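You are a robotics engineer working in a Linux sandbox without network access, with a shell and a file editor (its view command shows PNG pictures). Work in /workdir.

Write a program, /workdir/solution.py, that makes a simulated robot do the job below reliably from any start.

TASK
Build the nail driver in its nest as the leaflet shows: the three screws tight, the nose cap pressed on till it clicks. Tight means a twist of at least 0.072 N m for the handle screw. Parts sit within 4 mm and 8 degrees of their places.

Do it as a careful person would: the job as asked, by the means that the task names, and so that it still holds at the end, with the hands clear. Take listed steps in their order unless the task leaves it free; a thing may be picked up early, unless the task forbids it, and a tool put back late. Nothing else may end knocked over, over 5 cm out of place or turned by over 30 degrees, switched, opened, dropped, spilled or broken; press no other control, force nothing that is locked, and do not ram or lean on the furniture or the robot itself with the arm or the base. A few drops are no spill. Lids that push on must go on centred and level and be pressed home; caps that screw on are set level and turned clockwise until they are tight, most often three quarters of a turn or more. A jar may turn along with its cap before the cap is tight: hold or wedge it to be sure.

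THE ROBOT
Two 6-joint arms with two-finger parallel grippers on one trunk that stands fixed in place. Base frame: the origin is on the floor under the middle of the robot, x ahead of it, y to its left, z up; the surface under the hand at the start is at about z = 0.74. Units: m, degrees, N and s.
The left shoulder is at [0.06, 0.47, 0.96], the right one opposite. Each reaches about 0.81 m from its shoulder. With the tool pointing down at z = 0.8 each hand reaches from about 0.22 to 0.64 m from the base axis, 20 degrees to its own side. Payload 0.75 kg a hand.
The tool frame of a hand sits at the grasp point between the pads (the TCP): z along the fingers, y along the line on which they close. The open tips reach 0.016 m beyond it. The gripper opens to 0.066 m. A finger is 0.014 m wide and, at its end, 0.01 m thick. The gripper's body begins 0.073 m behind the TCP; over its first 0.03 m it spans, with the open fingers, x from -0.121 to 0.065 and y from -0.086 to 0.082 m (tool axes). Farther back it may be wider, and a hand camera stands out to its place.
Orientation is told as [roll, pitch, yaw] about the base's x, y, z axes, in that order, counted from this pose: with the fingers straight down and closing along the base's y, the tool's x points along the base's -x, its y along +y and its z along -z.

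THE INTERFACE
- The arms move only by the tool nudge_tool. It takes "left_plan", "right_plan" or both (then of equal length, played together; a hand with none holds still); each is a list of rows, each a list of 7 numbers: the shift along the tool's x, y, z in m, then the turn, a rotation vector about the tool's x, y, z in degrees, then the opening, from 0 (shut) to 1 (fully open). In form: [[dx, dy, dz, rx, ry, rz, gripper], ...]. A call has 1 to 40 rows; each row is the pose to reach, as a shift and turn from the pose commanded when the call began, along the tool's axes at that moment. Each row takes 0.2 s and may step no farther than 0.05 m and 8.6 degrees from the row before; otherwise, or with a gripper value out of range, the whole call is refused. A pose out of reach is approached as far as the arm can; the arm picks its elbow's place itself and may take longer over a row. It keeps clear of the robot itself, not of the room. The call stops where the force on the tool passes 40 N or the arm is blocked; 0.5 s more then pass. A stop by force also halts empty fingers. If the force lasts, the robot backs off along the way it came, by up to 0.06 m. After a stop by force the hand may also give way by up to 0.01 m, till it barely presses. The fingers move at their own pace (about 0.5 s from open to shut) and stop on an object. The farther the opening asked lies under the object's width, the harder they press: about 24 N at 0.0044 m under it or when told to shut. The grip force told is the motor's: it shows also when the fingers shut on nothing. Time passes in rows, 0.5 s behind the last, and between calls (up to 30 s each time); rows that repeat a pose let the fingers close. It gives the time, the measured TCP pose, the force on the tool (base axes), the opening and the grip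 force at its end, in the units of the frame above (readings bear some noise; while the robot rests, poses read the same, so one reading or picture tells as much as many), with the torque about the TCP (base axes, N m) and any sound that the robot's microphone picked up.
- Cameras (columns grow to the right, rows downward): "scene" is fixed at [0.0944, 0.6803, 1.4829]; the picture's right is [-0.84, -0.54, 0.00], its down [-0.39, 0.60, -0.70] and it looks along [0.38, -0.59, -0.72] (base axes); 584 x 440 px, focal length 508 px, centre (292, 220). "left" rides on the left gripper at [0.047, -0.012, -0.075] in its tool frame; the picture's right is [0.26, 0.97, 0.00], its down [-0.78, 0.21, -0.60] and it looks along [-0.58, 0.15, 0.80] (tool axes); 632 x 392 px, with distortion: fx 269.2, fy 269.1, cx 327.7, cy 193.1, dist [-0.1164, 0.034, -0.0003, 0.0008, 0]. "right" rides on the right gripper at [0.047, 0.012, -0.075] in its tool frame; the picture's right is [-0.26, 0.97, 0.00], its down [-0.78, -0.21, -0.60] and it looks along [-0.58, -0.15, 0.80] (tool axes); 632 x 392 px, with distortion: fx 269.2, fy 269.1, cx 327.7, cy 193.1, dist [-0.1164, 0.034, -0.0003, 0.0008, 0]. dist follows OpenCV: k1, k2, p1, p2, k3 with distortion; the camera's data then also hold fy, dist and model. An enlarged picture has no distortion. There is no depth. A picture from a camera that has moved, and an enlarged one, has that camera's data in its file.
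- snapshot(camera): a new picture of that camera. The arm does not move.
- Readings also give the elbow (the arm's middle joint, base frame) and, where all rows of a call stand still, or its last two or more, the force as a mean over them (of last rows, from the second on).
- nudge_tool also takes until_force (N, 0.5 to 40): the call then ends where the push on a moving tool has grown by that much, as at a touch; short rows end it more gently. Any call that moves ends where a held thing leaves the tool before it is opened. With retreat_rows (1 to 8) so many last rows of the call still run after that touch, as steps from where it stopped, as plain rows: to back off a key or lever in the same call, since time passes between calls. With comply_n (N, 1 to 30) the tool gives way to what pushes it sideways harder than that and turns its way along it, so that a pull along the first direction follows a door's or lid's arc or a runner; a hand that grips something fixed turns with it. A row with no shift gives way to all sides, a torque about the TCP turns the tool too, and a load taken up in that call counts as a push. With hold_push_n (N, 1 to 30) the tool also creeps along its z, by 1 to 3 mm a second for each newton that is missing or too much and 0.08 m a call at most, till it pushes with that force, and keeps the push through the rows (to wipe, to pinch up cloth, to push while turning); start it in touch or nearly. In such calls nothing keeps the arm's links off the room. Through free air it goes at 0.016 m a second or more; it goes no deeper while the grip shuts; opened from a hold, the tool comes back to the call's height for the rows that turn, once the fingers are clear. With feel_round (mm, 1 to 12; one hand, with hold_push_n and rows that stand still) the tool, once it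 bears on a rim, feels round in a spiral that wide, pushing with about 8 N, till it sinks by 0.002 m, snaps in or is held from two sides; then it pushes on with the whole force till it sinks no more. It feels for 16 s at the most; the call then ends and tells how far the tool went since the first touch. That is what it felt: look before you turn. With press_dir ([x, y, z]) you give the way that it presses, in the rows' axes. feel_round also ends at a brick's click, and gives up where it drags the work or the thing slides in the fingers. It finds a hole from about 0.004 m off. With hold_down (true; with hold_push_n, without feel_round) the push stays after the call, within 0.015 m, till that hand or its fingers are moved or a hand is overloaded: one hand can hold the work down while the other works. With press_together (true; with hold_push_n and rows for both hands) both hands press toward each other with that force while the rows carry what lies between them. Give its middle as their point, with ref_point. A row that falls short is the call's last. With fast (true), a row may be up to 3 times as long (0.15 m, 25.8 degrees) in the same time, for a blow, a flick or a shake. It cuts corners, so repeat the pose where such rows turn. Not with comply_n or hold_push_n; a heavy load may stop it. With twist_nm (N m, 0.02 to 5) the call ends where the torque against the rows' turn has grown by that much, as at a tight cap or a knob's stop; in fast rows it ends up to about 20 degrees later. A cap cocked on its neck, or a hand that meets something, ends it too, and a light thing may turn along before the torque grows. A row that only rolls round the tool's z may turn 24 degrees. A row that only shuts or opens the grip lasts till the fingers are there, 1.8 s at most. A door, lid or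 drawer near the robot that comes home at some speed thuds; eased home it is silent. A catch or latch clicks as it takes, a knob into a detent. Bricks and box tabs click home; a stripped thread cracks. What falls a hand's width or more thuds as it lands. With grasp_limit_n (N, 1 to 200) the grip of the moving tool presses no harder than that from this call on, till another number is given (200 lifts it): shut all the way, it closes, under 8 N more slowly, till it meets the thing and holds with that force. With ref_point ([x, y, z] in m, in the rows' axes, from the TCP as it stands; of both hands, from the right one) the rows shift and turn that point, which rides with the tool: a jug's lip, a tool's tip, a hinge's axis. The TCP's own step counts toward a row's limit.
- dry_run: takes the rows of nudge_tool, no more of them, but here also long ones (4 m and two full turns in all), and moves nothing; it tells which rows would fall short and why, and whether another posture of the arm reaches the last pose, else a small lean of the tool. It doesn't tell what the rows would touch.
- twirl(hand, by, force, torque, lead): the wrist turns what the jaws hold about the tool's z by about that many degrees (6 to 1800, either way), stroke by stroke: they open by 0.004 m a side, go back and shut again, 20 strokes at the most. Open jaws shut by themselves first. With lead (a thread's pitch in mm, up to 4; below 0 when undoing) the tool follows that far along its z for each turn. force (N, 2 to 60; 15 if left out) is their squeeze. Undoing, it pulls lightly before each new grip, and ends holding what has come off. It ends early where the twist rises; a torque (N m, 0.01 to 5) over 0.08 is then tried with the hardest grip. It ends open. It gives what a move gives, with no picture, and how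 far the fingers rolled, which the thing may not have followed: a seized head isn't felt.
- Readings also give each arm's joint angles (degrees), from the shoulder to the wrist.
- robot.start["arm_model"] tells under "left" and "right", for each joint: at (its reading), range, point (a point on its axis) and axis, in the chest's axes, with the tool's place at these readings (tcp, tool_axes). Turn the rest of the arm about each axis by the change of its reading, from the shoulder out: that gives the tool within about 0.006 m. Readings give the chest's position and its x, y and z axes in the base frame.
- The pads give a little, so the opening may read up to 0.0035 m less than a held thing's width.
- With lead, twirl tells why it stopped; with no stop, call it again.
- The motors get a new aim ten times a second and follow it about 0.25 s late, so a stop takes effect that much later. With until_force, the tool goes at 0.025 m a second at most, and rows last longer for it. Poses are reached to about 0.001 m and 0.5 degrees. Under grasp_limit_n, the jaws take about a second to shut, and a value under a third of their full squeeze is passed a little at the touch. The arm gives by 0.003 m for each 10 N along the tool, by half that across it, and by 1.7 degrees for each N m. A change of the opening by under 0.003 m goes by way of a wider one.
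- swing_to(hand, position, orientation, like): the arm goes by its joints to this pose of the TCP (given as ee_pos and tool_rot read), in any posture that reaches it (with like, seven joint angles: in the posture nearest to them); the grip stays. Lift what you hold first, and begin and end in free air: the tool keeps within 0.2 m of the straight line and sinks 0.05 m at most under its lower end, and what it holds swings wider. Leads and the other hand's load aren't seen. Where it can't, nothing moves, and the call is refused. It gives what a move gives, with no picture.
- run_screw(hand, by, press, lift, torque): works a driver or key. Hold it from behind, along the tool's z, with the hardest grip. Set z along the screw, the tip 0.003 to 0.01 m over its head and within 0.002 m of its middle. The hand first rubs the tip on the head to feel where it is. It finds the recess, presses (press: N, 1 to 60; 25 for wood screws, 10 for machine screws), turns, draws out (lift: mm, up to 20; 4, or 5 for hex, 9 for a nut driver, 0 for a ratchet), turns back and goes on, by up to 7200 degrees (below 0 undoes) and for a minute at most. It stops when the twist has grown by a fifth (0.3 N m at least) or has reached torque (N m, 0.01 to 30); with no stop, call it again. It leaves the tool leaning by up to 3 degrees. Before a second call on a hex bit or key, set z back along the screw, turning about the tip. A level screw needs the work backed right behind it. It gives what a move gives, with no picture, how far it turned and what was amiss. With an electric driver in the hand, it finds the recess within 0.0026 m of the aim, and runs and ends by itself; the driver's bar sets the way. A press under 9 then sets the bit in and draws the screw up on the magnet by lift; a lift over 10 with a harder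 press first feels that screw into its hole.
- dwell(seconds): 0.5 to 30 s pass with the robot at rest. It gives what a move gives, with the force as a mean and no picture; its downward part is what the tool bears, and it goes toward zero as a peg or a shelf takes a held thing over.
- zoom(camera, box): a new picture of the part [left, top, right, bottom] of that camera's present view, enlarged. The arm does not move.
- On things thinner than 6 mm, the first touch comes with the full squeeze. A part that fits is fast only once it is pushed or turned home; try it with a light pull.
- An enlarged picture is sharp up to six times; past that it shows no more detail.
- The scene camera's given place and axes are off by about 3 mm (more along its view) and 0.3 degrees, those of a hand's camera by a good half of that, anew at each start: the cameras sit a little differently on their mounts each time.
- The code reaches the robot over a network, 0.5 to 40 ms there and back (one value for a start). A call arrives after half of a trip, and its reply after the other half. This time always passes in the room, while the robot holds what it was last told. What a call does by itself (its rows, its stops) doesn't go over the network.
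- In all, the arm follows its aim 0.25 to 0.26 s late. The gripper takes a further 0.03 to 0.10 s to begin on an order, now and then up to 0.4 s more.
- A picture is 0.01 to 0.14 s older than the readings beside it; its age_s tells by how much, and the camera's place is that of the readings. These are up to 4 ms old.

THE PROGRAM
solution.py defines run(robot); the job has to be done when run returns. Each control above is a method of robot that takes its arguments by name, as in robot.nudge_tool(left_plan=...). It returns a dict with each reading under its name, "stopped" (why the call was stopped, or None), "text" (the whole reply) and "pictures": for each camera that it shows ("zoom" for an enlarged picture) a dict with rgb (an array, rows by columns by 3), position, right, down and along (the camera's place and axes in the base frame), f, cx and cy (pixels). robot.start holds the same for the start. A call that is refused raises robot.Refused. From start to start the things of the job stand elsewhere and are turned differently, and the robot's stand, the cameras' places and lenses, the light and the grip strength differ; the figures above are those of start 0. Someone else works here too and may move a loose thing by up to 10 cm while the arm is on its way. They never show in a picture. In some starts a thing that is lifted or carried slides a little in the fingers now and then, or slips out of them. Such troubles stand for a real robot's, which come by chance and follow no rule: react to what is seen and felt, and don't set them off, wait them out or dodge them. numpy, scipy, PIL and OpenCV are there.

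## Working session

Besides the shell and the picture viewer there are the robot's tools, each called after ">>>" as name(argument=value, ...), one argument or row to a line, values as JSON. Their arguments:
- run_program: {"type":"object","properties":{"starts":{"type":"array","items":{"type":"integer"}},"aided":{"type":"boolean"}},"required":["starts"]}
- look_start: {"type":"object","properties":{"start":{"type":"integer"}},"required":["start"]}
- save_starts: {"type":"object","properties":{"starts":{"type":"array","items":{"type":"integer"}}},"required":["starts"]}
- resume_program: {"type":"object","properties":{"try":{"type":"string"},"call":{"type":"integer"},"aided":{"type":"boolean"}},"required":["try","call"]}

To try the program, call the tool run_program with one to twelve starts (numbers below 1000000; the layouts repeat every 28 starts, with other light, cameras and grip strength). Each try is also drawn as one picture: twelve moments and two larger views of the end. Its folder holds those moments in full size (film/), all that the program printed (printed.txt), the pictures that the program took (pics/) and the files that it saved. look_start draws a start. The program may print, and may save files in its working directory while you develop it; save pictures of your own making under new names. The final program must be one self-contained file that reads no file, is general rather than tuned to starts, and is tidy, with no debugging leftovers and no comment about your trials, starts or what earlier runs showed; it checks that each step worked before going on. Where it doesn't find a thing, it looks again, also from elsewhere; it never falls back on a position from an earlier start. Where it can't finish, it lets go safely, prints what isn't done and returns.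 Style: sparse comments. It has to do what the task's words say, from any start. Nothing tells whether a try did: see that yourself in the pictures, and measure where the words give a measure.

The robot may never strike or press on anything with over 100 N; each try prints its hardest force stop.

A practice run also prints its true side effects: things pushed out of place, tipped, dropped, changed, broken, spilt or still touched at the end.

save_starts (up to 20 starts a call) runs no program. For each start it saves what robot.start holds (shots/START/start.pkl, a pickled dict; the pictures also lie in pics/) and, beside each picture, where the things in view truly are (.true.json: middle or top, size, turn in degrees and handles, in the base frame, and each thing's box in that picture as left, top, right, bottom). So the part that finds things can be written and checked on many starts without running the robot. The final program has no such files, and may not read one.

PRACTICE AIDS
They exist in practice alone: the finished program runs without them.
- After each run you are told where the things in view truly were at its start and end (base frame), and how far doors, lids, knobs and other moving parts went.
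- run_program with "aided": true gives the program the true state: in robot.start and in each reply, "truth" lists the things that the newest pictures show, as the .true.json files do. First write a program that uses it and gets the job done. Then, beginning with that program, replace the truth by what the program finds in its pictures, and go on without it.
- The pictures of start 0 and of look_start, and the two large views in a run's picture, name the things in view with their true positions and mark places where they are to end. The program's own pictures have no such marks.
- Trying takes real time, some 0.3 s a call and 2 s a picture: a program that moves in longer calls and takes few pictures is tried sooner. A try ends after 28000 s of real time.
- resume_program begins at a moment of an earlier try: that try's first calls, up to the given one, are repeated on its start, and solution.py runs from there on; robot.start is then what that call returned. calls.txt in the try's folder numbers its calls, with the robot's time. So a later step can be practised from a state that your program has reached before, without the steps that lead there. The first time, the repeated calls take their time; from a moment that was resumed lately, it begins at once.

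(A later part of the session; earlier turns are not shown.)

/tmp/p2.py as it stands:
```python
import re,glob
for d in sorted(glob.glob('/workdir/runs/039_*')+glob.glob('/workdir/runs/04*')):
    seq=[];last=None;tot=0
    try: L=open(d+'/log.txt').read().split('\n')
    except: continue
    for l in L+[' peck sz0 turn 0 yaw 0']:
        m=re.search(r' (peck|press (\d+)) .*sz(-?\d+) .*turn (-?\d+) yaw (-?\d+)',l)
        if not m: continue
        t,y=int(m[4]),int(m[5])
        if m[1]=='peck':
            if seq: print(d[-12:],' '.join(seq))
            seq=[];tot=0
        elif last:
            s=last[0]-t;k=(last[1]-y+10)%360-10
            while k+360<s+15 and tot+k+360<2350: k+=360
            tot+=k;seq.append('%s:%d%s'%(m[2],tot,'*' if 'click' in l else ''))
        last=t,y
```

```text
truly, at the end (base frame, m): pegged handle half middle [0.369, -0.11, 0.757], turned -90.0 degrees; collared nail tube middle [0.413, -0.227, 0.763], turned 3.0 degrees; release button middle [0.371, -0.077, 0.763], turned -89.0 degrees; drilled handle half middle [0.369, -0.11, 0.771], turned -89.0 degrees; handle screw middle [0.317, -0.06, 0.769], turned 62.0 degrees; handle screw middle [0.405, -0.044, 0.769], turned -132.0 degrees; handle screw middle [0.384, -0.167, 0.769], turned 11.0 degrees; chrome nose cap middle [0.414, -0.289, 0.762], turned 5.0 degrees; electric cross screwdriver middle [0.443, -0.456, 0.899], turned -87.0 degrees; rusty striker middle [0.392, 0.48, 0.792], turned -90.0 degrees; cross screwdriver middle [0.533, -0.45, 0.837], turned -88.0 degrees; striker stand middle [0.392, 0.48, 0.76], turned -90.0 degrees; screw stand middle [0.312, -0.385, 0.751], turned -90.0 degrees; screwdriver block middle [0.49, -0.452, 0.775], turned -88.0 degrees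; pillar spacer middle [0.322, -0.68, 0.755], turned -90.0 degrees; yellow die spring middle [0.392, -0.674, 0.758], turned -90.0 degrees
truly, parts that move: way bar (green end pushed in: it drives in; red: o slides from -5 (shut) to 5 (open) mm: 5 at the start, 5 to 5 on the way, 5 at the end; electric cross screwdriver shaft turns from 0 (shut) to 360 (open) degrees: -0 at the start, -0 to 0.4 on the way, 0.4 at the end; electric cross screwdriver shaft turns from 0 (shut) to 360 (open) degrees: 0.5 at the start, 0.5 to 0.5 on the way, 0.5 at the end; electric cross screwdriver shaft turns from 0 (shut) to 360 (open) degrees: 0.5 at the start, 0.5 to 0.5 on the way, 0.5 at the end; electric cross screwdriver shaft turns from 0 (shut) to 360 (open) degrees: 0.5 at the start, 0.5 to 0.5 on the way, 0.5 at the end; electric cross screwdriver shaft turns from 0 (shut) to 360 (open) degrees: 0.5 at the start, 0.5 to 0.5 on the way, 0.5 at the end; electric cross screwdriver shaft turns from 0 (shut) to 360 (open) degrees: 0.5 at the start, 0.5 to 0.5 on the way, 0.5 at the end; electric cross screwdriver shaft turns from 0 (shut) to 360 (open) degrees: 0.5 at the start, 0.5 to 0.5 on the way, 0.5 at the end
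UNDONE []

start 1021: the program ran to its end; ended at 1563 s after 811 calls; force stops 0; side effects: none; picture: runs/045_start1021/film.png
truly, at the start (base frame, m): pegged handle half middle [0.404, 0.193, 0.751], turned 106.0 degrees; collared nail tube middle [0.587, -0.183, 0.762], turned -20.0 degrees; brass ram middle [0.546, -0.124, 0.757], turned -20.0 degrees; ram spring middle [0.521, -0.194, 0.757], turned -20.0 degrees; nylon buffer middle [0.501, -0.245, 0.759], turned -20.0 degrees; release button middle [0.645, 0.276, 0.747], turned -175.0 degrees; button spring middle [0.486, -0.287, 0.752], turned -20.0 degrees; drilled handle half middle [0.596, 0.146, 0.749], turned -94.0 degrees; handle screw middle [0.394, 0.031, 0.76], turned -12.0 degrees; handle screw middle [0.43, -0.263, 0.754], turned 75.0 degrees; handle screw middle [0.402, -0.163, 0.754], turned 162.0 degrees; chrome nose cap middle [0.545, -0.3, 0.759], turned -20.0 degrees; electric cross screwdriver middle [0.408, -0.417, 0.899], turned -92.0 degrees; way bar (green end pushed in: it drives in; red: o middle [0.404, -0.417, 0.848], slid to 0.005 (shut -0.005, open 0.005); screw stand middle [0.362, -0.285, 0.751], turned -90.0 degrees; cross screwdriver middle [0.498, -0.421, 0.837], turned -92.0 degrees
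truly, at the end (base frame, m): pegged handle half middle [0.419, -0.01, 0.757], turned -90.0 degrees; collared nail tube middle [0.462, -0.127, 0.763], turned 178.0 degrees; release button middle [0.421, 0.023, 0.763], turned -90.0 degrees; button spring middle [0.421, 0.043, 0.762], turned 0.0 degrees; drilled handle half middle [0.419, -0.01, 0.771], turned -90.0 degrees; handle screw middle [0.455, 0.056, 0.769], turned -165.0 degrees; handle screw middle [0.434, -0.067, 0.769], turned -112.0 degrees; handle screw middle [0.367, 0.04, 0.769], turned 147.0 degrees; chrome nose cap middle [0.462, -0.19, 0.762], turned 61.0 degrees; electric cross screwdriver middle [0.409, -0.419, 0.899], turned -92.0 degrees; way bar (green end pushed in: it drives in; red: o middle [0.404, -0.418, 0.848], slid to 0.005 (shut -0.005, open 0.005); cross screwdriver middle [0.498, -0.421, 0.837], turned -92.0 degrees; rusty striker middle [0.442, 0.58, 0.792], turned -90.0 degrees; pillar spacer middle [0.372, -0.58, 0.755], turned -90.0 degrees; screwdriver block middle [0.454, -0.419, 0.775], turned -92.0 degrees; yellow die spring middle [0.442, -0.574, 0.758], turned -90.0 degrees
truly, parts that move: way bar (green end pushed in: it drives in; red: o slides from -5 (shut) to 5 (open) mm: 5 at the start, 5 to 5 on the way, 5 at the end; electric cross screwdriver shaft turns from 0 (shut) to 360 (open) degrees: -0 at the start, -11616.4 to -0 on the way, -11616.4 at the end; electric cross screwdriver shaft turns from 0 (shut) to 360 (open) degrees: 0.2 at the start, 0.2 to 0.2 on the way, 0.2 at the end; electric cross screwdriver shaft turns from 0 (shut) to 360 (open) degrees: 0.2 at the start, 0.2 to 0.2 on the way, 0.2 at the end; electric cross screwdriver shaft turns from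 0 (shut) to 360 (open) degrees: 0.2 at the start, 0.2 to 0.2 on the way, 0.2 at the end; electric cross screwdriver shaft turns from 0 (shut) to 360 (open) degrees: 0.2 at the start, 0.2 to 0.2 on the way, 0.2 at the end; electric cross screwdriver shaft turns from 0 (shut) to 360 (open) degrees: 0.2 at the start, 0.2 to 0.2 on the way, 0.2 at the end; electric cross screwdriver shaft turns from 0 (shut) to 360 (open) degrees: 0.2 at the start, 0.2 to 0.2 on the way, 0.2 at the end
UNDONE []

start 1027: the program ran to its end; ended at 1478 s after 897 calls; force stops 4, the hardest at 40 N; side effects: none; picture: runs/045_start1027/film.png
truly, at the start (base frame, m): pegged handle half middle [0.384, 0.079, 0.751], turned -89.0 degrees; collared nail tube middle [0.613, -0.24, 0.762], turned -2.0 degrees; brass ram middle [0.556, -0.196, 0.757], turned -3.0 degrees; ram spring middle [0.553, -0.27, 0.757], turned -3.0 degrees; nylon buffer middle [0.55, -0.325, 0.759], turned -3.0 degrees; release button middle [0.622, -0.11, 0.747], turned 61.0 degrees; button spring middle [0.548, -0.37, 0.752], turned -3.0 degrees; drilled handle half middle [0.566, -0.006, 0.749], turned 5.0 degrees; handle screw middle [0.412, -0.308, 0.754], turned 118.0 degrees; handle screw middle [0.443, -0.368, 0.754], turned -160.0 degrees; handle screw middle [0.366, -0.263, 0.754], turned -178.0 degrees; chrome nose cap middle [0.608, -0.364, 0.759], turned -3.0 degrees; electric cross screwdriver middle [0.484, -0.493, 0.899], turned -75.0 degrees; way bar (green end pushed in: it drives in; red: o middle [0.479, -0.494, 0.848], slid to 0.005 (shut -0.005, open 0.005); cross screwdriver middle [0.57, -0.469, 0.837], turned -75.0 degrees; screw stand middle [0.362,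 -0.385, 0.751], turned -90.0 degrees
truly, at the end (base frame, m): pegged handle half middle [0.419, -0.11, 0.757], turned -90.0 degrees; collared nail tube middle [0.461, -0.227, 0.763], turned 177.0 degrees; release button middle [0.421, -0.077, 0.763], turned -91.0 degrees; drilled handle half middle [0.419, -0.11, 0.771], turned -90.0 degrees; handle screw middle [0.367, -0.06, 0.769], turned -70.0 degrees; handle screw middle [0.455, -0.044, 0.769], turned 143.0 degrees; handle screw middle [0.434, -0.167, 0.769], turned -85.0 degrees; chrome nose cap middle [0.461, -0.29, 0.762], turned 23.0 degrees; electric cross screwdriver middle [0.482, -0.492, 0.899], turned -75.0 degrees; way bar (green end pushed in: it drives in; red: o middle [0.478, -0.493, 0.848], slid to 0.005 (shut -0.005, open 0.005); cross screwdriver middle [0.569, -0.469, 0.837], turned -75.0 degrees; rusty striker middle [0.442, 0.48, 0.792], turned -90.0 degrees; screw stand middle [0.362, -0.385, 0.751], turned -90.0 degrees; striker stand middle [0.442, 0.48, 0.76], turned -90.0 degrees; pillar spacer middle [0.372, -0.68, 0.755], turned -90.0 degrees; screwdriver block middle [0.527, -0.481, 0.775], turned -75.0 degrees
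truly, parts that move: way bar (green end pushed in: it drives in; red: o slides from -5 (shut) to 5 (open) mm: 5 at the start, 5 to 5 on the way, 5 at the end; electric cross screwdriver shaft turns from 0 (shut) to 360 (open) degrees: -0 at the start, -0 to -0 on the way, -0 at the end; electric cross screwdriver shaft turns from 0 (shut) to 360 (open) degrees: -0 at the start, -0 to -0 on the way, -0 at the end; electric cross screwdriver shaft turns from 0 (shut) to 360 (open) degrees: -0 at the start, -0 to -0 on the way, -0 at the end; electric cross screwdriver shaft turns from 0 (shut) to 360 (open) degrees: -0 at the start, -0 to -0 on the way, -0 at the end; electric cross screwdriver shaft turns from 0 (shut) to 360 (open) degrees: -0 at the start, -0 to -0 on the way, -0 at the end; electric cross screwdriver shaft turns from 0 (shut) to 360 (open) degrees: -0 at the start, -0 to -0 on the way, -0 at the end; electric cross screwdriver shaft turns from 0 (shut) to 360 (open) degrees: -637.6 at the start, -637.7 to -637.6 on the way, -637.7 at the end
UNDONE []

start 1028: the program ran to its end; ended at 1219 s after 662 calls; force stops 0; side effects: none; picture: runs/045_start1028/film.png
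truly, at the start (base frame, m): pegged handle half middle [0.335, 0.214, 0.751], turned 58.0 degrees; collared nail tube middle [0.571, -0.238, 0.762], turned 0.0 degrees; brass ram middle [0.512, -0.197, 0.757], turned 0.0 degrees; ram spring middle [0.512, -0.271, 0.757], turned 0.0 degrees; nylon buffer middle [0.512, -0.326, 0.759], turned 0.0 degrees; release button middle [0.578, -0.092, 0.747], turned 23.0 degrees; button spring middle [0.512, -0.371, 0.752], turned 0.0 degrees; drilled handle half middle [0.542, 0.11, 0.749], turned -94.0 degrees; handle screw middle [0.472, -0.087, 0.754], turned 136.0 degrees; handle screw middle [0.392, -0.099, 0.76], turned -72.0 degrees; handle screw middle [0.35, 0.009, 0.754], turned -52.0 degrees; chrome nose cap middle [0.571, -0.362, 0.759], turned 0.0 degrees; electric cross screwdriver middle [0.512, -0.487, 0.899], turned -73.0 degrees; way bar (green end pushed in: it drives in; red: o middle [0.507, -0.488, 0.848], slid to 0.005 (shut -0.005, open 0.005); cross screwdriver middle [0.597, -0.46, 0.837], turned -73.0 degrees; screwdriver block middle [0.556, -0.473, 0.775], turned -73.0 degrees
truly, at the end (base frame, m): pegged handle half middle [0.369, -0.11, 0.757], turned -89.0 degrees; collared nail tube middle [0.413, -0.227, 0.763], turned 3.0 degrees; ram spring middle [0.412, -0.087, 0.762], turned 0.0 degrees; release button middle [0.371, -0.076, 0.763], turned -90.0 degrees; drilled handle half middle [0.369, -0.11, 0.771], turned -89.0 degrees; handle screw middle [0.384, -0.167, 0.769], turned 85.0 degrees; handle screw middle [0.317, -0.06, 0.769], turned -22.0 degrees; handle screw middle [0.405, -0.044, 0.769], turned -119.0 degrees; chrome nose cap middle [0.414, -0.289, 0.762], turned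 6.0 degrees; electric cross screwdriver middle [0.511, -0.484, 0.899], turned -72.0 degrees; rusty striker middle [0.392, 0.48, 0.792], turned -90.0 degrees; way bar (green end pushed in: it drives in; red: o middle [0.507, -0.486, 0.848], slid to 0.005 (shut -0.005, open 0.005); striker stand middle [0.392, 0.48, 0.76], turned -90.0 degrees; cross screwdriver middle [0.597, -0.46, 0.837], turned -73.0 degrees; screw stand middle [0.312, -0.385, 0.751], turned -90.0 degrees; pillar spacer middle [0.322, -0.68, 0.755], turned -90.0 degrees
truly, parts that move: way bar (green end pushed in: it drives in; red: o slides from -5 (shut) to 5 (open) mm: 5 at the start, 5 to 5 on the way, 5 at the end; electric cross screwdriver shaft turns from 0 (shut) to 360 (open) degrees: -0 at the start, -0 to -0 on the way, -0 at the end; electric cross screwdriver shaft turns from 0 (shut) to 360 (open) degrees: -0 at the start, -0 to -0 on the way, -0 at the end; electric cross screwdriver shaft turns from 0 (shut) to 360 (open) degrees: -0 at the start, -0 to -0 on the way, -0 at the end; electric cross screwdriver shaft turns from 0 (shut) to 360 (open) degrees: -0 at the start, -0 to -0 on the way, -0 at the end; electric cross screwdriver shaft turns from 0 (shut) to 360 (open) degrees: -0 at the start, -0 to -0 on the way, -0 at the end; electric cross screwdriver shaft turns from 0 (shut) to 360 (open) degrees: -0 at the start, -0 to -0 on the way, -0 at the end; electric cross screwdriver shaft turns from 0 (shut) to 360 (open) degrees: -0 at the start, -0 to -0 on the way, -0 at the end
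UNDONE []

start 1032: the program ran to its end; ended at 1162 s after 551 calls; force stops 0; side effects: none; picture: runs/045_start1032/film.png
truly, at the start (base frame, m): pegged handle half middle [0.303, 0.184, 0.751], turned -134.0 degrees; collared nail tube middle [0.519, -0.159, 0.762], turned 5.0 degrees; brass ram middle [0.457, -0.123, 0.757], turned 5.0 degrees; ram spring middle [0.464, -0.197, 0.757], turned 5.0 degrees; nylon buffer middle [0.468, -0.252, 0.759], turned 5.0 degrees; release button middle [0.428, 0.05, 0.747], turned -87.0 degrees; button spring middle [0.472, -0.297, 0.752], turned 5.0 degrees; drilled handle half middle [0.599, 0.269, 0.749], turned 120.0 degrees; handle screw middle [0.488, 0.01, 0.754], turned -74.0 degrees; handle screw middle [0.362, -0.056, 0.76], turned -157.0 degrees; handle screw middle [0.257, -0.401, 0.754], turned 141.0 degrees; chrome nose cap middle [0.531, -0.283, 0.759], turned 5.0 degrees; electric cross screwdriver middle [0.387, -0.406, 0.899], turned -77.0 degrees; cross screwdriver middle [0.475, -0.385, 0.837], turned -77.0 degrees; way bar (green end pushed in: it drives in; red: o middle [0.383, -0.407, 0.848], slid to 0.005 (shut -0.005, open 0.005); screwdriver block middle [0.432, -0.395, 0.775], turned -77.0 degrees
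truly, at the end (base frame, m): pegged handle half middle [0.319, -0.01, 0.757], turned -90.0 degrees; collared nail tube middle [0.362, -0.127, 0.763], turned -1.0 degrees; brass ram middle [0.361, -0.03, 0.763], turned 0.0 degrees; ram spring middle [0.362, 0.015, 0.762], turned -180.0 degrees; nylon buffer middle [0.361, 0.04, 0.763], turned -180.0 degrees; release button middle [0.321, 0.024, 0.763], turned -90.0 degrees; button spring middle [0.321, 0.045, 0.763], turned 180.0 degrees; drilled handle half middle [0.319, -0.01, 0.772], turned -90.0 degrees; handle screw middle [0.355, 0.056, 0.774], turned -113.0 degrees; handle screw middle [0.282, -0.063, 0.76], turned 95.0 degrees; handle screw middle [0.336, -0.463, 0.743], turned -148.0 degrees; chrome nose cap middle [0.53, -0.282, 0.759], turned 5.0 degrees; electric cross screwdriver middle [0.42, -0.42, 0.899], turned 172.0 degrees; way bar (green end pushed in: it drives in; red: o middle [0.42, -0.414, 0.849], slid to 0.005 (shut -0.005, open 0.005); rusty striker middle [0.342, 0.58, 0.792], turned -90.0 degrees; cross screwdriver middle [0.502, -0.384, 0.837], turned -70.0 degrees
truly, parts that move: way bar (green end pushed in: it drives in; red: o slides from -5 (shut) to 5 (open) mm: 5 at the start, 5 to 5 on the way, 5 at the end; electric cross screwdriver shaft turns from 0 (shut) to 360 (open) degrees: -0 at the start, -0 to -0 on the way, -0 at the end; electric cross screwdriver shaft turns from 0 (shut) to 360 (open) degrees: -0 at the start, -0 to -0 on the way, -0 at the end
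UNDONE ['the screw is not in its place', 'the screw is not in its place']

start 1033: the program ran to its end; ended at 1865 s after 1251 calls; force stops 0; side effects: nd power is still touched; picture: runs/045_start1033/film.png
truly, at the start (base frame, m): pegged handle half middle [0.335, 0.318, 0.751], turned 162.0 degrees; collared nail tube middle [0.561, -0.138, 0.762], turned -1.0 degrees; brass ram middle [0.503, -0.095, 0.757], turned -2.0 degrees; ram spring middle [0.501, -0.17, 0.757], turned -2.0 degrees; nylon buffer middle [0.499, -0.225, 0.759], turned -2.0 degrees; release button middle [0.358, -0.169, 0.747], turned 145.0 degrees; button spring middle [0.498, -0.27, 0.752], turned -2.0 degrees; drilled handle half middle [0.658, 0.24, 0.749], turned 102.0 degrees; handle screw middle [0.334, 0.016, 0.76], turned -169.0 degrees; handle screw middle [0.505, -0.028, 0.754], turned 65.0 degrees; handle screw middle [0.587, -0.324, 0.754], turned -26.0 degrees; chrome nose cap middle [0.558, -0.263, 0.759], turned -2.0 degrees; electric cross screwdriver middle [0.425, -0.384, 0.899], turned -75.0 degrees; cross screwdriver middle [0.512, -0.361, 0.837], turned -75.0 degrees; way bar (green end pushed in: it drives in; red: o middle [0.421, -0.385, 0.848], slid to 0.005 (shut -0.005, open 0.005); electric cross screwdriver shaft middle [0.426, -0.384, 0.795], turned to -0.0 degrees (shut 0.0, open 360.0)
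truly, at the end (base frame, m): pegged handle half middle [0.37, -0.01, 0.757], turned -90.0 degrees; collared nail tube middle [0.412, -0.127, 0.763], turned -1.0 degrees; ram spring middle [0.413, 0.013, 0.762], turned 180.0 degrees; nylon buffer middle [0.412, 0.039, 0.763], turned 0.0 degrees; release button middle [0.373, 0.023, 0.763], turned -92.0 degrees; button spring middle [0.373, 0.043, 0.763], turned 179.0 degrees; drilled handle half middle [0.37, -0.01, 0.771], turned -90.0 degrees; handle screw middle [0.407, 0.056, 0.774], turned -173.0 degrees; handle screw middle [0.319, 0.041, 0.774], turned 31.0 degrees; handle screw middle [0.384, -0.067, 0.769], turned 34.0 degrees; chrome nose cap middle [0.557, -0.262, 0.759], turned -2.0 degrees; electric cross screwdriver middle [0.314, 0.04, 0.947], turned -89.0 degrees; way bar (green end pushed in: it drives in; red: o middle [0.31, 0.037, 0.897], slid to 0.005 (shut -0.005, open 0.005); electric cross screwdriver shaft middle [0.315, 0.034, 0.843], turned to -55404.6 degrees (shut 0.0, open 360.0); rusty striker middle [0.392, 0.58, 0.792], turned -90.0 degrees; works board middle [0.531, -0.175, 0.749], turned -92.0 degrees
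truly, parts that move: way bar (green end pushed in: it drives in; red: o slides from -5 (shut) to 5 (open) mm: 5 at the start, 5 to 5 on the way, 5 at the end; electric cross screwdriver shaft turns from 0 (shut) to 360 (open) degrees: -0 at the start, -37794.1 to -0 on the way, -37794.1 at the end; electric cross screwdriver shaft turns from 0 (shut) to 360 (open) degrees: -0 at the start, -0 to -0 on the way, -0 at the end; electric cross screwdriver shaft turns from 0 (shut) to 360 (open) degrees: -0 at the start, -0 to -0 on the way, -0 at the end; electric cross screwdriver shaft turns from 0 (shut) to 360 (open) degrees: -0 at the start, -0 to -0 on the way, -0 at the end; electric cross screwdriver shaft turns from 0 (shut) to 360 (open) degrees: -0 at the start, -0 to -0 on the way, -0 at the end; electric cross screwdriver shaft turns from 0 (shut) to 360 (open) degrees: -0 at the start, -0 to -0 on the way, -0 at the end; electric cross screwdriver shaft turns from 0 (shut) to 360 (open) degrees: -0 at the start, -0 to -0 on the way, -0 at the end
```

```bash
cd /workdir; for s in 238 251; do echo == $s; grep -E 'EXP|no finger|no truth' runs/045_start$s/log.txt | awk '/EXP air/{n++;l+=$8;m+=$10;next} {if(n){printf "air lag %.2f M %.3f\n",l/n,m/n;n=0;l=0;m=0}} /EXP grip/{printf "%s|%s|%s|%s|%s ", $4,$8,$10,$14,$16; if(++c%5==0)print "";next} {print ""; $1="";$2="";print}' | grep -v '^$' | grep -v 'press.*= [0-9]\{1,3\} ' | cut -c1-200; done
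```

```text
== 238
  EXP press shaft 713 screw +713 = 1304 yaw 140
  EXP press shaft 365 screw +365 = 1669 yaw 135
  EXP press shaft 290 screw +290 = 1959 yaw -155
  EXP press shaft 670 screw +671 = 1311 yaw 163
  EXP press shaft 291 screw +291 = 1602 yaw -128
  EXP press shaft 228 screw +221 = 1823 yaw 11
  EXP press shaft 802 screw +801 = 1462 yaw 150
  EXP press shaft 272 screw +273 = 1735 yaw -123
  EXP press shaft 369 screw +369 = 2104 yaw -132
  EXP fingers right 1959.0
air lag 0.26 M -0.058
  EXP touch [0.66 0.41 1.19]
  EXP width 7.9
grip10|0.39|-0.088|+20|1979 grip10|0.39|-0.027|+21|2000 grip10|0.39|-0.007|+19|2019 grip10|0.19|-0.038|+21|2040 grip10|0.29|-0.108|+21|2061 
grip10|0.19|-0.037|+21|2082 grip10|0.29|-0.028|+6|2088 grip10|0.19|-0.047|+7|2095 grip10|0.19|-0.058|+7|2102 grip10|0.39|-0.058|+7|2109 
grip10|0.19|-0.047|+7|2116 grip10|0.39|-0.067|+7|2123 grip10|0.39|-0.069|+6|2129 grip10|0.19|-0.079|+8|2137 
  EXP touch [-0.31 0.28 1.2 ]
  EXP width 8.0
grip10|0.29|-0.068|+6|2143 
grip10|0.59|-0.048|+6|2149 grip10|0.89|-0.183|+6|2155 grip10|0.39|-0.037|+5|2160 grip10|0.69|-0.087|+2|2162 grip10|-0.11|-0.001|+1|2163 
grip10|0.69|-0.163|+0|2163 grip10|0.69|-0.028|+0|2163 grip10|0.29|-0.007|+1|2164 grip10|0.79|-0.017|+2|2166 grip10|0.49|-0.027|+0|2166 
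grip200|0.49|-0.049|+1|2167 grip200|0.59|-0.038|+0|2167 grip200|0.49|-0.059|+0|2167 grip200|0.19|0.011|+0|2167 grip200|0.39|-0.019|+0|2167 
grip200|0.39|-0.059|+1|2168 grip200|0.09|-0.029|+0|2168 
  EXP fingers left 1823.0
air lag 0.17 M -0.032
  EXP touch [0.46 0.8 0.31]
  EXP width 7.9
grip200|0.14|-0.059|+21|1844 grip200|0.04|-0.088|+21|1865 grip200|0.04|-0.060|+21|1886 
grip200|-0.26|0.009|+21|1907 grip200|0.34|-0.093|+20|1927 grip200|0.34|-0.140|+20|1947 grip200|0.14|-0.089|+20|1967 grip200|0.24|-0.127|+20|1987 
grip200|0.34|-0.116|+19|2006 
  EXP touch [0.5 1.47 0.8 ]
  EXP width 8.0
grip200|0.04|-0.032|+21|2027 grip200|0.14|-0.051|+20|2047 grip200|0.24|-0.047|+21|2068 grip200|0.04|-0.011|+20|2088 
grip200|0.24|-0.029|+7|2095 grip200|0.44|-0.063|+7|2102 grip200|0.04|-0.118|+7|2109 grip200|0.54|-0.130|+6|2115 grip200|0.34|-0.113|+7|2122 
grip200|0.54|-0.138|+6|2128 grip200|0.14|-0.069|+7|2135 grip200|0.14|-0.003|+7|2142 grip200|0.14|-0.071|+7|2149 grip200|0.44|-0.120|+6|2155 
grip200|0.34|-0.099|+6|2161 grip200|0.04|-0.098|+4|2165 grip200|0.04|-0.014|+2|2167 grip200|-0.06|-0.053|+1|2168 
  EXP touch [0.26 1.17 0.85]
  EXP width 7.8
grip200|0.62|-0.071|+0|2168 
grip200|0.22|-0.120|+2|2170 grip200|0.32|-0.031|+0|2170 grip200|0.12|-0.117|+4|2174 grip200|0.22|-0.138|+4|2178 grip200|0.22|-0.081|+1|2179 
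grip200|0.32|-0.097|+1|2180 grip200|0.22|-0.096|+0|2180 grip200|0.02|-0.033|+0|2180 grip200|0.22|-0.108|+0|2180 grip200|0.12|-0.111|+0|2180 
grip200|0.42|-0.167|+1|2181 
  EXP fingers left 2104.0
air lag 0.01 M -0.016
  EXP touch [-2.07 2.06 0.59]
  EXP width 8.0
grip14|0.17|-0.031|+6|2110 grip14|0.57|-0.049|+6|2116 grip14|0.07|-0.041|+8|2124 grip14|0.37|-0.039|+7|2131 
grip14|0.07|-0.089|+7|2138 grip14|-0.23|-0.081|+7|2145 grip14|-0.03|-0.088|+7|2152 grip14|0.27|-0.098|+6|2158 grip14|0.27|-0.119|+6|2164 
grip14|0.57|-0.138|+2|2166 grip14|-0.13|-0.032|+1|2167 grip14|0.57|-0.098|+1|2168 grip14|0.17|-0.101|+0|2168 grip14|0.07|-0.062|+1|2169 
grip14|0.07|-0.020|+0|2169 grip14|0.07|-0.082|+0|2169 grip200|0.27|-0.078|+1|2170 grip200|0.17|-0.071|+0|2170 grip200|-0.03|-0.011|+0|2170 
grip200|0.17|0.002|+0|2170 grip200|0.07|-0.061|+0|2170 grip200|0.07|-0.030|+0|2170 grip200|0.57|-0.048|+2|2172 
== 251
  EXP press shaft 611 screw +611 = 1181 yaw 44
  EXP press shaft 778 screw +780 = 1961 yaw -16
  EXP press shaft 646 screw +636 = 1413 yaw -62
  EXP press shaft 218 screw +216 = 1629 yaw 82
  EXP press shaft 71 screw +70 = 1699 yaw 12
  EXP press shaft 242 screw +201 = 1900 yaw 171
  EXP press shaft 894 screw +894 = 1485 yaw -143
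  EXP press shaft 303 screw +303 = 1788 yaw -86
  EXP press shaft 280 screw +280 = 2068 yaw -6
  EXP fingers right 1961.0
air lag 0.31 M -0.020
  EXP touch [-1.02 -0.03 1.96]
  EXP width 8.200000000000001
grip10|0.49|-0.100|+21|1982 grip10|0.19|-0.020|+21|2003 grip10|0.39|-0.040|+20|2023 grip10|0.49|-0.110|+21|2044 grip10|0.39|-0.059|+21|2065 
grip10|0.49|-0.070|+20|2085 grip10|0.49|-0.079|+7|2092 grip10|0.19|0.030|+7|2099 grip10|0.29|-0.121|+7|2106 grip10|0.59|-0.091|+7|2113 
grip10|0.39|-0.120|+7|2120 grip10|0.59|-0.091|+3|2123 grip10|0.09|0.029|+2|2125 grip10|0.39|-0.080|+1|2126 
  EXP touch [-1.33 0.53 1.51]
  EXP width 7.9
grip10|0.49|-0.030|+3|2129 
grip10|0.49|-0.070|+1|2130 grip10|0.49|-0.010|+1|2131 grip10|0.49|-0.040|+0|2131 grip10|0.29|-0.030|+1|2132 grip10|0.39|-0.029|+0|2132 
grip10|0.69|-0.100|+0|2132 grip10|0.59|-0.050|+1|2133 grip200|0.29|-0.030|+0|2133 grip200|0.49|-0.080|+0|2133 grip200|0.49|-0.010|+0|2133 
grip200|0.49|-0.101|+1|2134 grip200|0.59|-0.122|+0|2134 grip200|0.59|-0.131|+0|2134 grip200|0.59|-0.112|+0|2134 
  EXP fingers right 1900.0
air lag 0.31 M -0.049
  EXP touch [-1.89 -1.75 -3.09]
  EXP width 0.3
  EXP touch [-2.15 -2.03 -4.65]
  EXP width 0.2
  EXP touch [-0.29 -0.02 -0.49]
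  EXP width 7.4
grip200|0.27|-0.088|+7|1907 
grip200|0.47|-0.121|+3|1910 grip200|0.67|-0.100|+0|1910 grip200|0.57|-0.133|+0|1910 grip200|0.47|-0.123|+0|1910 grip200|0.57|-0.080|+0|1910 
grip200|0.67|-0.110|+1|1911 grip200|0.87|-0.129|+0|1911 
  EXP fingers right 2068.0
air lag 0.26 M -0.025
  EXP touch [-0.35 -0.22 -0.18]
  EXP width 7.9
grip14|0.15|-0.001|+21|2089 grip14|-0.25|0.010|+7|2096 grip14|-0.05|-0.001|+7|2103 
grip14|0.05|0.008|+7|2110 grip14|0.15|0.009|+7|2117 grip14|0.45|-0.049|+6|2123 grip14|0.05|-0.040|+8|2131 grip14|-0.05|0.011|+7|2138 
grip14|0.15|-0.008|+7|2145 grip14|0.55|-0.150|+6|2151 grip14|0.35|-0.019|+7|2158 grip14|0.55|-0.111|+3|2161 grip14|0.45|-0.092|+2|2163 
grip14|0.65|-0.110|+1|2164 grip14|0.55|-0.049|+0|2164 grip14|0.45|-0.139|+0|2164 grip14|0.65|-0.139|+1|2165 grip14|0.45|-0.109|+3|2168 
grip14|0.55|-0.089|+0|2168 grip14|0.45|0.020|+0|2168 grip14|0.35|0.000|+0|2168 grip14|0.05|-0.070|+0|2168 grip14|0.45|-0.110|+0|2168 
grip14|0.15|-0.060|+1|2169 
  EXP touch [-0.46 -0.35 -0.21]
  EXP width 7.6
grip14|0.36|-0.050|+0|2169 grip200|0.36|-0.081|+0|2169 grip200|0.26|-0.031|+1|2170 grip200|0.16|-0.021|+0|2170 
grip200|0.26|-0.139|+0|2170 grip200|0.06|-0.011|+0|2170 grip200|0.46|-0.139|+1|2171 grip200|0.46|-0.090|+1|2172 
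```

```bash
cd /workdir && grep -l crack runs/04*/log.txt runs/04*/calls.txt 2>/dev/null | head -3; python /tmp/p2.py | grep -E 'start10' | cut -c1-150; grep -E 'slid' runs/045_start10*/log.txt | awk '{printf "%s %s; ", substr($1,15,4),$4}'; echo; echo; awk '/CHECKPOINT driver/{f=1} f' runs/045_start1033/log.txt | grep -v -E ' (align|press) ' | cut -c1-190 | head -70
```

```text
45_start1011 7:807 9:1976 11:2236 12:2241 12:2242 12:2248 12:2248
45_start1011 7:895 9:1618 11:2238 12:2244 12:2254 12:2260
45_start1011 12:359 12:366 12:367 12:369
45_start1011 7:552 9:1545 11:2252 12:2254 12:2254 12:2254 12:2259
45_start1014 7:714 9:1548 11:2242 12:2243 12:2244 12:2243 12:2248
45_start1014 7:732 9:1313 11:2229 12:2238 12:2241 12:2241 12:2241
45_start1014 7:490 9:1375 11:2243 12:2243 12:2243 12:2243 12:2247
45_start1018 7:662 9:1758 11:2249 12:2248 12:2249 12:2252 12:2252
45_start1018 7:360 9:724 11:1086 12:1446 12:1806 12:2169 12:2174
45_start1018 12:1080 12:1444 12:1806 12:1806
45_start1018 7:494 9:1386 11:2241 12:2241 12:2245 12:2250 12:2252
45_start1018 7:881 9:1899 11:2241 12:2241 12:2246 12:2246 12:2252
45_start1018 12:359 12:719 12:719 12:724
45_start1019 7:547 9:1410 11:2238 12:2238 12:2238 12:2245 12:2245
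45_start1019 7:507 9:1469 11:2196 12:2197 12:2255* 12:2255 12:2255
45_start1019 7:618 9:1572 11:2160 12:2160 12:2164 12:2168 12:2168
45_start1021 7:442 9:1518 11:2245 12:2245 12:2251 12:2253 12:2258
45_start1021 7:722 9:1272 11:2232 12:2232 12:2233 12:2237 12:2241
45_start1021 7:705 9:1079 11:1812 12:2248 12:2261 12:2263 12:2263
45_start1027 7:637 9:1630 11:2235 12:2235 12:2239 12:2239 12:2243
45_start1027 7:627 9:1607 11:2233 12:2299* 12:2306 12:2311 12:2314
45_start1027 12:368 12:728 12:730 12:733
45_start1027 12:360 12:723
45_start1027 12:360 12:365
45_start1027 12:363 12:723 12:724 12:724
45_start1027 7:479 9:1300 11:2055 12:2253 12:2252 12:2253 12:2253
45_start1028 7:557 9:1072 11:2123 12:2243 12:2243 12:2243 12:2246
45_start1028 7:599 9:1152 11:2151 12:2236 12:2239 12:2245 12:2245
45_start1028 7:408 9:1295 11:2190 12:2232 12:2232 12:2282 12:2282*
45_start1033 7:370 9:1313 11:2086 12:2087 12:2087 12:2087 12:2086
45_start1033 7:361 9:721 11:2160 12:2160 12:2160 12:2160 12:2160
45_start1033 12:720 12:1799 12:2159 12:2159
45_start1033 12:1080 12:2160 12:2160
45_start1033 12:720 12:1800 12:2160 12:2160
45_start1033 7:0 9:360 11:1080 12:2159 12:2159 12:2160 12:2160
45_start1033 12:720 12:1800 12:2160 12:2160
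45_start1033 7:720 9:789 11:1152 12:1525 12:1531 12:1893 12:1898
45_start1033 12:360 12:722 12:1082 12:1442
45_start1033 12:360 12:720 12:1085 12:1089
45_start1033 7:449 9:1111 11:2191 12:2507 12:2502 12:2502
45_start1033 7:0 9:1078 12:2113 12:2460 12:2796 12:3137
45_start1033 7:389 9:1457 12:2103 12:2100 12:2433 12:2433
1011 -0.2; 1011 -0.3; 1011 4.1; 1014 0.8; 1014 2.9; 1014 6.6; 1018 0.3; 1018 24.5; 1018 24.5; 1018 0.8; 1018 8.7; 1019 -0.6; 1019 -2.4; 1019 -1.1; 1021 0.8; 1021 3.4; 1021 5.4; 1027 2.5; 1027 3.6; 1027 11.7; 1027 0.5; 1028 -0.2; 1028 2.1; 1028 4.2; 1033 -0.7; 1033 16.2; 1033 16.2; 1033 -1.1; 

668 1628s CHECKPOINT driver cpu 177 {'swing_to': 1, 'nudge_tool': 971, 'zoom': 299}
671 1637s sight driver 0.92 [-1.11  1.81  0.34  0.37  0.12  0.09]
675 1642s pick miss [-0.56 -0.24 -0.42]
676 1643s pick width 41.5
678 1648s lifted [0.86] [-0.02 -0.01 -0.13 -0.12  0.42 -0.03]
678 1648s slid -0.7
696 1680s aim None [ 0.5   0.02 13.72] B[0. 0.] z12 sz4 ax[0.01, 0.01] turn -0 yaw 157
698 1689s peck [-5.25 -2.02 -1.7 ] [0. 0.] B[7. 3.] z7 sz4 ax[-0.01, 0.0] turn -0 yaw 156
706 1704s aim None [-0.34 -0.51 13.15] B[ 0. -1.] z12 sz4 ax[0.01, 0.0] turn -0 yaw 156
708 1711s peck [-0.03  1.03 -1.79] [-2.5  -1.21] B[ 0. -1.] z8 sz4 ax[-0.01, 0.01] turn -107 yaw 68
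724 1794s tip [ 5.12 -1.67  0.46] [0.85] [ 1.34 -0.12 -1.05  0.33 -0.66  0.29]
726 1800s rise 0.91 [1.31 0.4  7.57] T[-1, 0, -1] t0 y142.0
735 1814s aim None [ 0.31  0.83 14.07] B[0. 0.] z13 sz-0 ax[0.0, 0.0] turn -5195 yaw 142
737 1818s peck [0.25 0.45 2.67] [-2.5  -0.59] B[-1. -1.] z3 sz-0 ax[0.0, 0.0] turn -5195 yaw 142
753 1894s tip [ 8.23 -4.28  1.24] [0.89] [-0.26 -0.03 -0.07  0.24 -2.74  0.74]
755 1899s rise 0.75 [ 0.21  0.31 -0.46] T[0, 1, -1] t0 y142.0
780 1932s aim None [-1.37 -0.17  8.16] B[-2.  0.] z8 sz-0 ax[0.01, 0.01] turn -11972 yaw 142
782 1936s peck [-0.26 -0.4  -0.32] [-2.35 -0.32] B[0. 0.] z2 sz-0 ax[-0.01, 0.0] turn -11972 yaw 142
792 1967s tip [ 3.02 -5.79 -0.7 ] [0.91] [ 0.1  -0.09 -0.19  0.31 -1.81  0.22]
794 1971s rise 0.77 [ 0.32  0.6  -0.72] T[0, 1, -1] t0 y143.0
812 1993s aim None [ 0.76 -0.6   8.24] B[ 0. -1.] z8 sz-0 ax[0.01, 0.0] turn -15954 yaw 143
814 1998s peck [ 0.36 -1.7  -0.5 ] [-2.5  -0.56] B[0. 0.] z2 sz-0 ax[0.0, 0.0] turn -15954 yaw 143
822 2025s rise 0.81 [1.02 0.5  5.1 ] T[0, 0, -1] t0 y143.0
842 2052s aim None [ 1.33  0.41 14.02] B[1. 0.] z14 sz-0 ax[0.0, 0.0] turn -18383 yaw 143
844 2055s peck [2.38 2.05 2.41] [-2.29 -1.58] B[-1. -2.] z4 sz-0 ax[0.01, 0.0] turn -18383 yaw 143
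846 2059s rise 0.70 [0.11 0.19 2.28] T[0, 0, -1] t0 y143.0
865 2084s aim None [-0.83  2.41 10.63] B[-1.  2.] z10 sz-0 ax[0.01, 0.01] turn -18383 yaw 143
867 2089s peck [-3.04 -1.58  0.12] [-0.86 -0.36] B[3. 4.] z4 sz-0 ax[-0.01, 0.0] turn -18383 yaw 143
869 2094s rise 0.70 [-0.24  0.15  0.77] T[0, 0, -1] t0 y143.0
877 2105s aim None [ 0.91 -0.77  7.35] B[ 1. -1.] z7 sz-0 ax[0.0, 0.01] turn -18383 yaw 143
879 2109s peck [-0.09  0.13 -1.15] [-2.5  -1.31] B[0. 0.] z3 sz-0 ax[0.0, 0.0] turn -18403 yaw 143
889 2148s tip [ 5.87 -4.96 -0.13] [0.93] [-0.19 -0.02 -0.1   0.03 -3.05  0.07]
891 2152s rise 0.68 [1.11 0.41 7.68] T[0, 1, -1] t0 y143.0
905 2170s aim None [-1.34  1.84 16.98] B[-2.  1.] z17 sz-0 ax[0.01, 0.0] turn -21970 yaw 143
907 2173s peck [0.52 0.63 0.28] [-2.5  -1.23] B[-3.  0.] z9 sz-0 ax[0.0, 0.0] turn -21970 yaw 143
923 2239s tip [-6.86  4.96  0.52] [0.93] [ 1.61 -0.1  -0.62  0.25  3.23 -0.67]
925 2243s rise 0.72 [-0.15  0.11  0.39] T[0, 0, -1] t0 y143.0
932 2251s aim None [-1.75 -0.43 10.45] B[-2. -1.] z9 sz-0 ax[-0.01, 0.0] turn -27156 yaw 143
934 2255s peck [-1.81 -0.41 -0.59] [-2.19 -0.85] B[0. 0.] z2 sz-0 ax[-0.03, 0.0] turn -27156 yaw 143
944 2288s tip [ 7.12 -1.23  0.53] [0.91] [ 0.02  0.05 -0.19 -0.05 -3.36  0.43]
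946 2292s rise 0.57 [0.17 0.24 4.59] T[0, 0, -1] t0 y143.0
956 2306s aim None [ 1.5   1.32 13.81] B[1. 1.] z13 sz-0 ax[-0.01, 0.0] turn -30518 yaw 143
958 2309s peck [2.38 1.13 1.33] [-2.5  -1.09] B[-2. -1.] z4 sz-0 ax[-0.01, 0.01] turn -30518 yaw 143
974 2367s tip [-3.73  0.42  4.37] [0.86] [ 4.25 -0.16 -1.77  0.02  2.17 -0.75]
976 2370s rise 0.73 [ 0.1   0.22 -0.44] T[0, 0, -1] t0 y45.0
982 2379s aim None [1.43 0.41 7.72] B[ 2. -1.] z7 sz-0 ax[-0.01, 0.0] turn -33588 yaw 45
984 2383s peck [-3.78 -2.66 -3.2 ] [-1.07 -0.42] B[5. 2.] z4 sz-0 ax[-0.02, -0.01] turn -33588 yaw 45
986 2388s rise 0.84 [ 0.25  0.15 -0.6 ] T[0, 0, -1] t0 y45.0
997 2404s aim None [-0.87  0.66  8.31] B[0. 1.] z8 sz-0 ax[-0.01, 0.0] turn -33610 yaw 45
999 2408s peck [-0.65  1.22 -0.74] [-2.5  -2.01] B[0. 0.] z2 sz-0 ax[-0.02, 0.0] turn -33610 yaw 45
1009 2444s tip [ 5.47  4.31 -0.28] [0.92] [ 1.25 -0.02 -0.59  0.05 -0.95  0.04]
1011 2448s rise 0.68 [-0.21  0.03  0.59] T[0, 0, -1] t0 y43.0
1021 2461s aim None [0.9  1.15 8.43] B[1. 1.] z8 sz-0 ax[0.0, 0.01] turn -35510 yaw 43
1023 2465s peck [0.11 0.17 0.66] [-2.5  -1.28] B[0. 0.] z1 sz-0 ax[-0.02, 0.0] turn -35510 yaw 43
1033 2504s tip [-1.43 -0.03  1.59] [0.9] [ 2.73 -0.12 -1.    0.28  0.09  0.31]
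1035 2510s rise 0.70 [-0.25  0.11  0.73] T[-1, 1, -1] t0 y34.0
1035 2510s slid 16.2
1035 2510s slid 16.2
1044 2525s put back [-5.09 -3.51 -3.79] [0.82] [ 0.2   0.03 -0.07 -0.04 -0.05 -0.02] B[  49. -315.] z30 sz-0 ax[-0.03, -0.01] turn -37745 yaw 34
1051 2534s put back [ 0.05 -1.5   4.84] [0.82] [ 0.2   0.03 -0.07 -0.04 -0.05 -0.02] B[  43. -316.] z21 sz-0 ax[-0.02, 0.0] turn -37794 yaw 34
1053 2538s put back [-1.9  -0.95 -4.11] B[  45. -317.] z-30 sz-0 ax[-0.03, 0.0] turn -37794 yaw 34
1058 2543s sight driver 0.87 [-0.64 -0.15  0.47 -0.73 -0.39  0.22]
1063 2547s pick miss [ 0.27  0.26 -1.32]
1064 2548s pick width 41.9
1066 2552s lifted [0.88] [ 0.34 -0.11 -0.55  0.11 -0.23  0.35]
1066 2552s slid -1.1
1116 2615s aim left [ 0.59 -0.39 12.84] B[ 1. -2.] z13 sz4 ax[0.0, 0.0] turn -37794 yaw 102
1118 2619s peck [-0.05  0.15  0.01] [0. 0.] B[ 0. -1.] z7 sz4 ax[0.0, 0.0] turn -37823 yaw 88
1132 2658s rise 0.54 [0.05 0.26 3.66] T[-1, 0, 4] t0 y106.0
1155 2684s aim left [-0.49 -0.62 12.17] B[-1. -1.] z13 sz4 ax[0.0, 0.0] turn -43550 yaw 106
```

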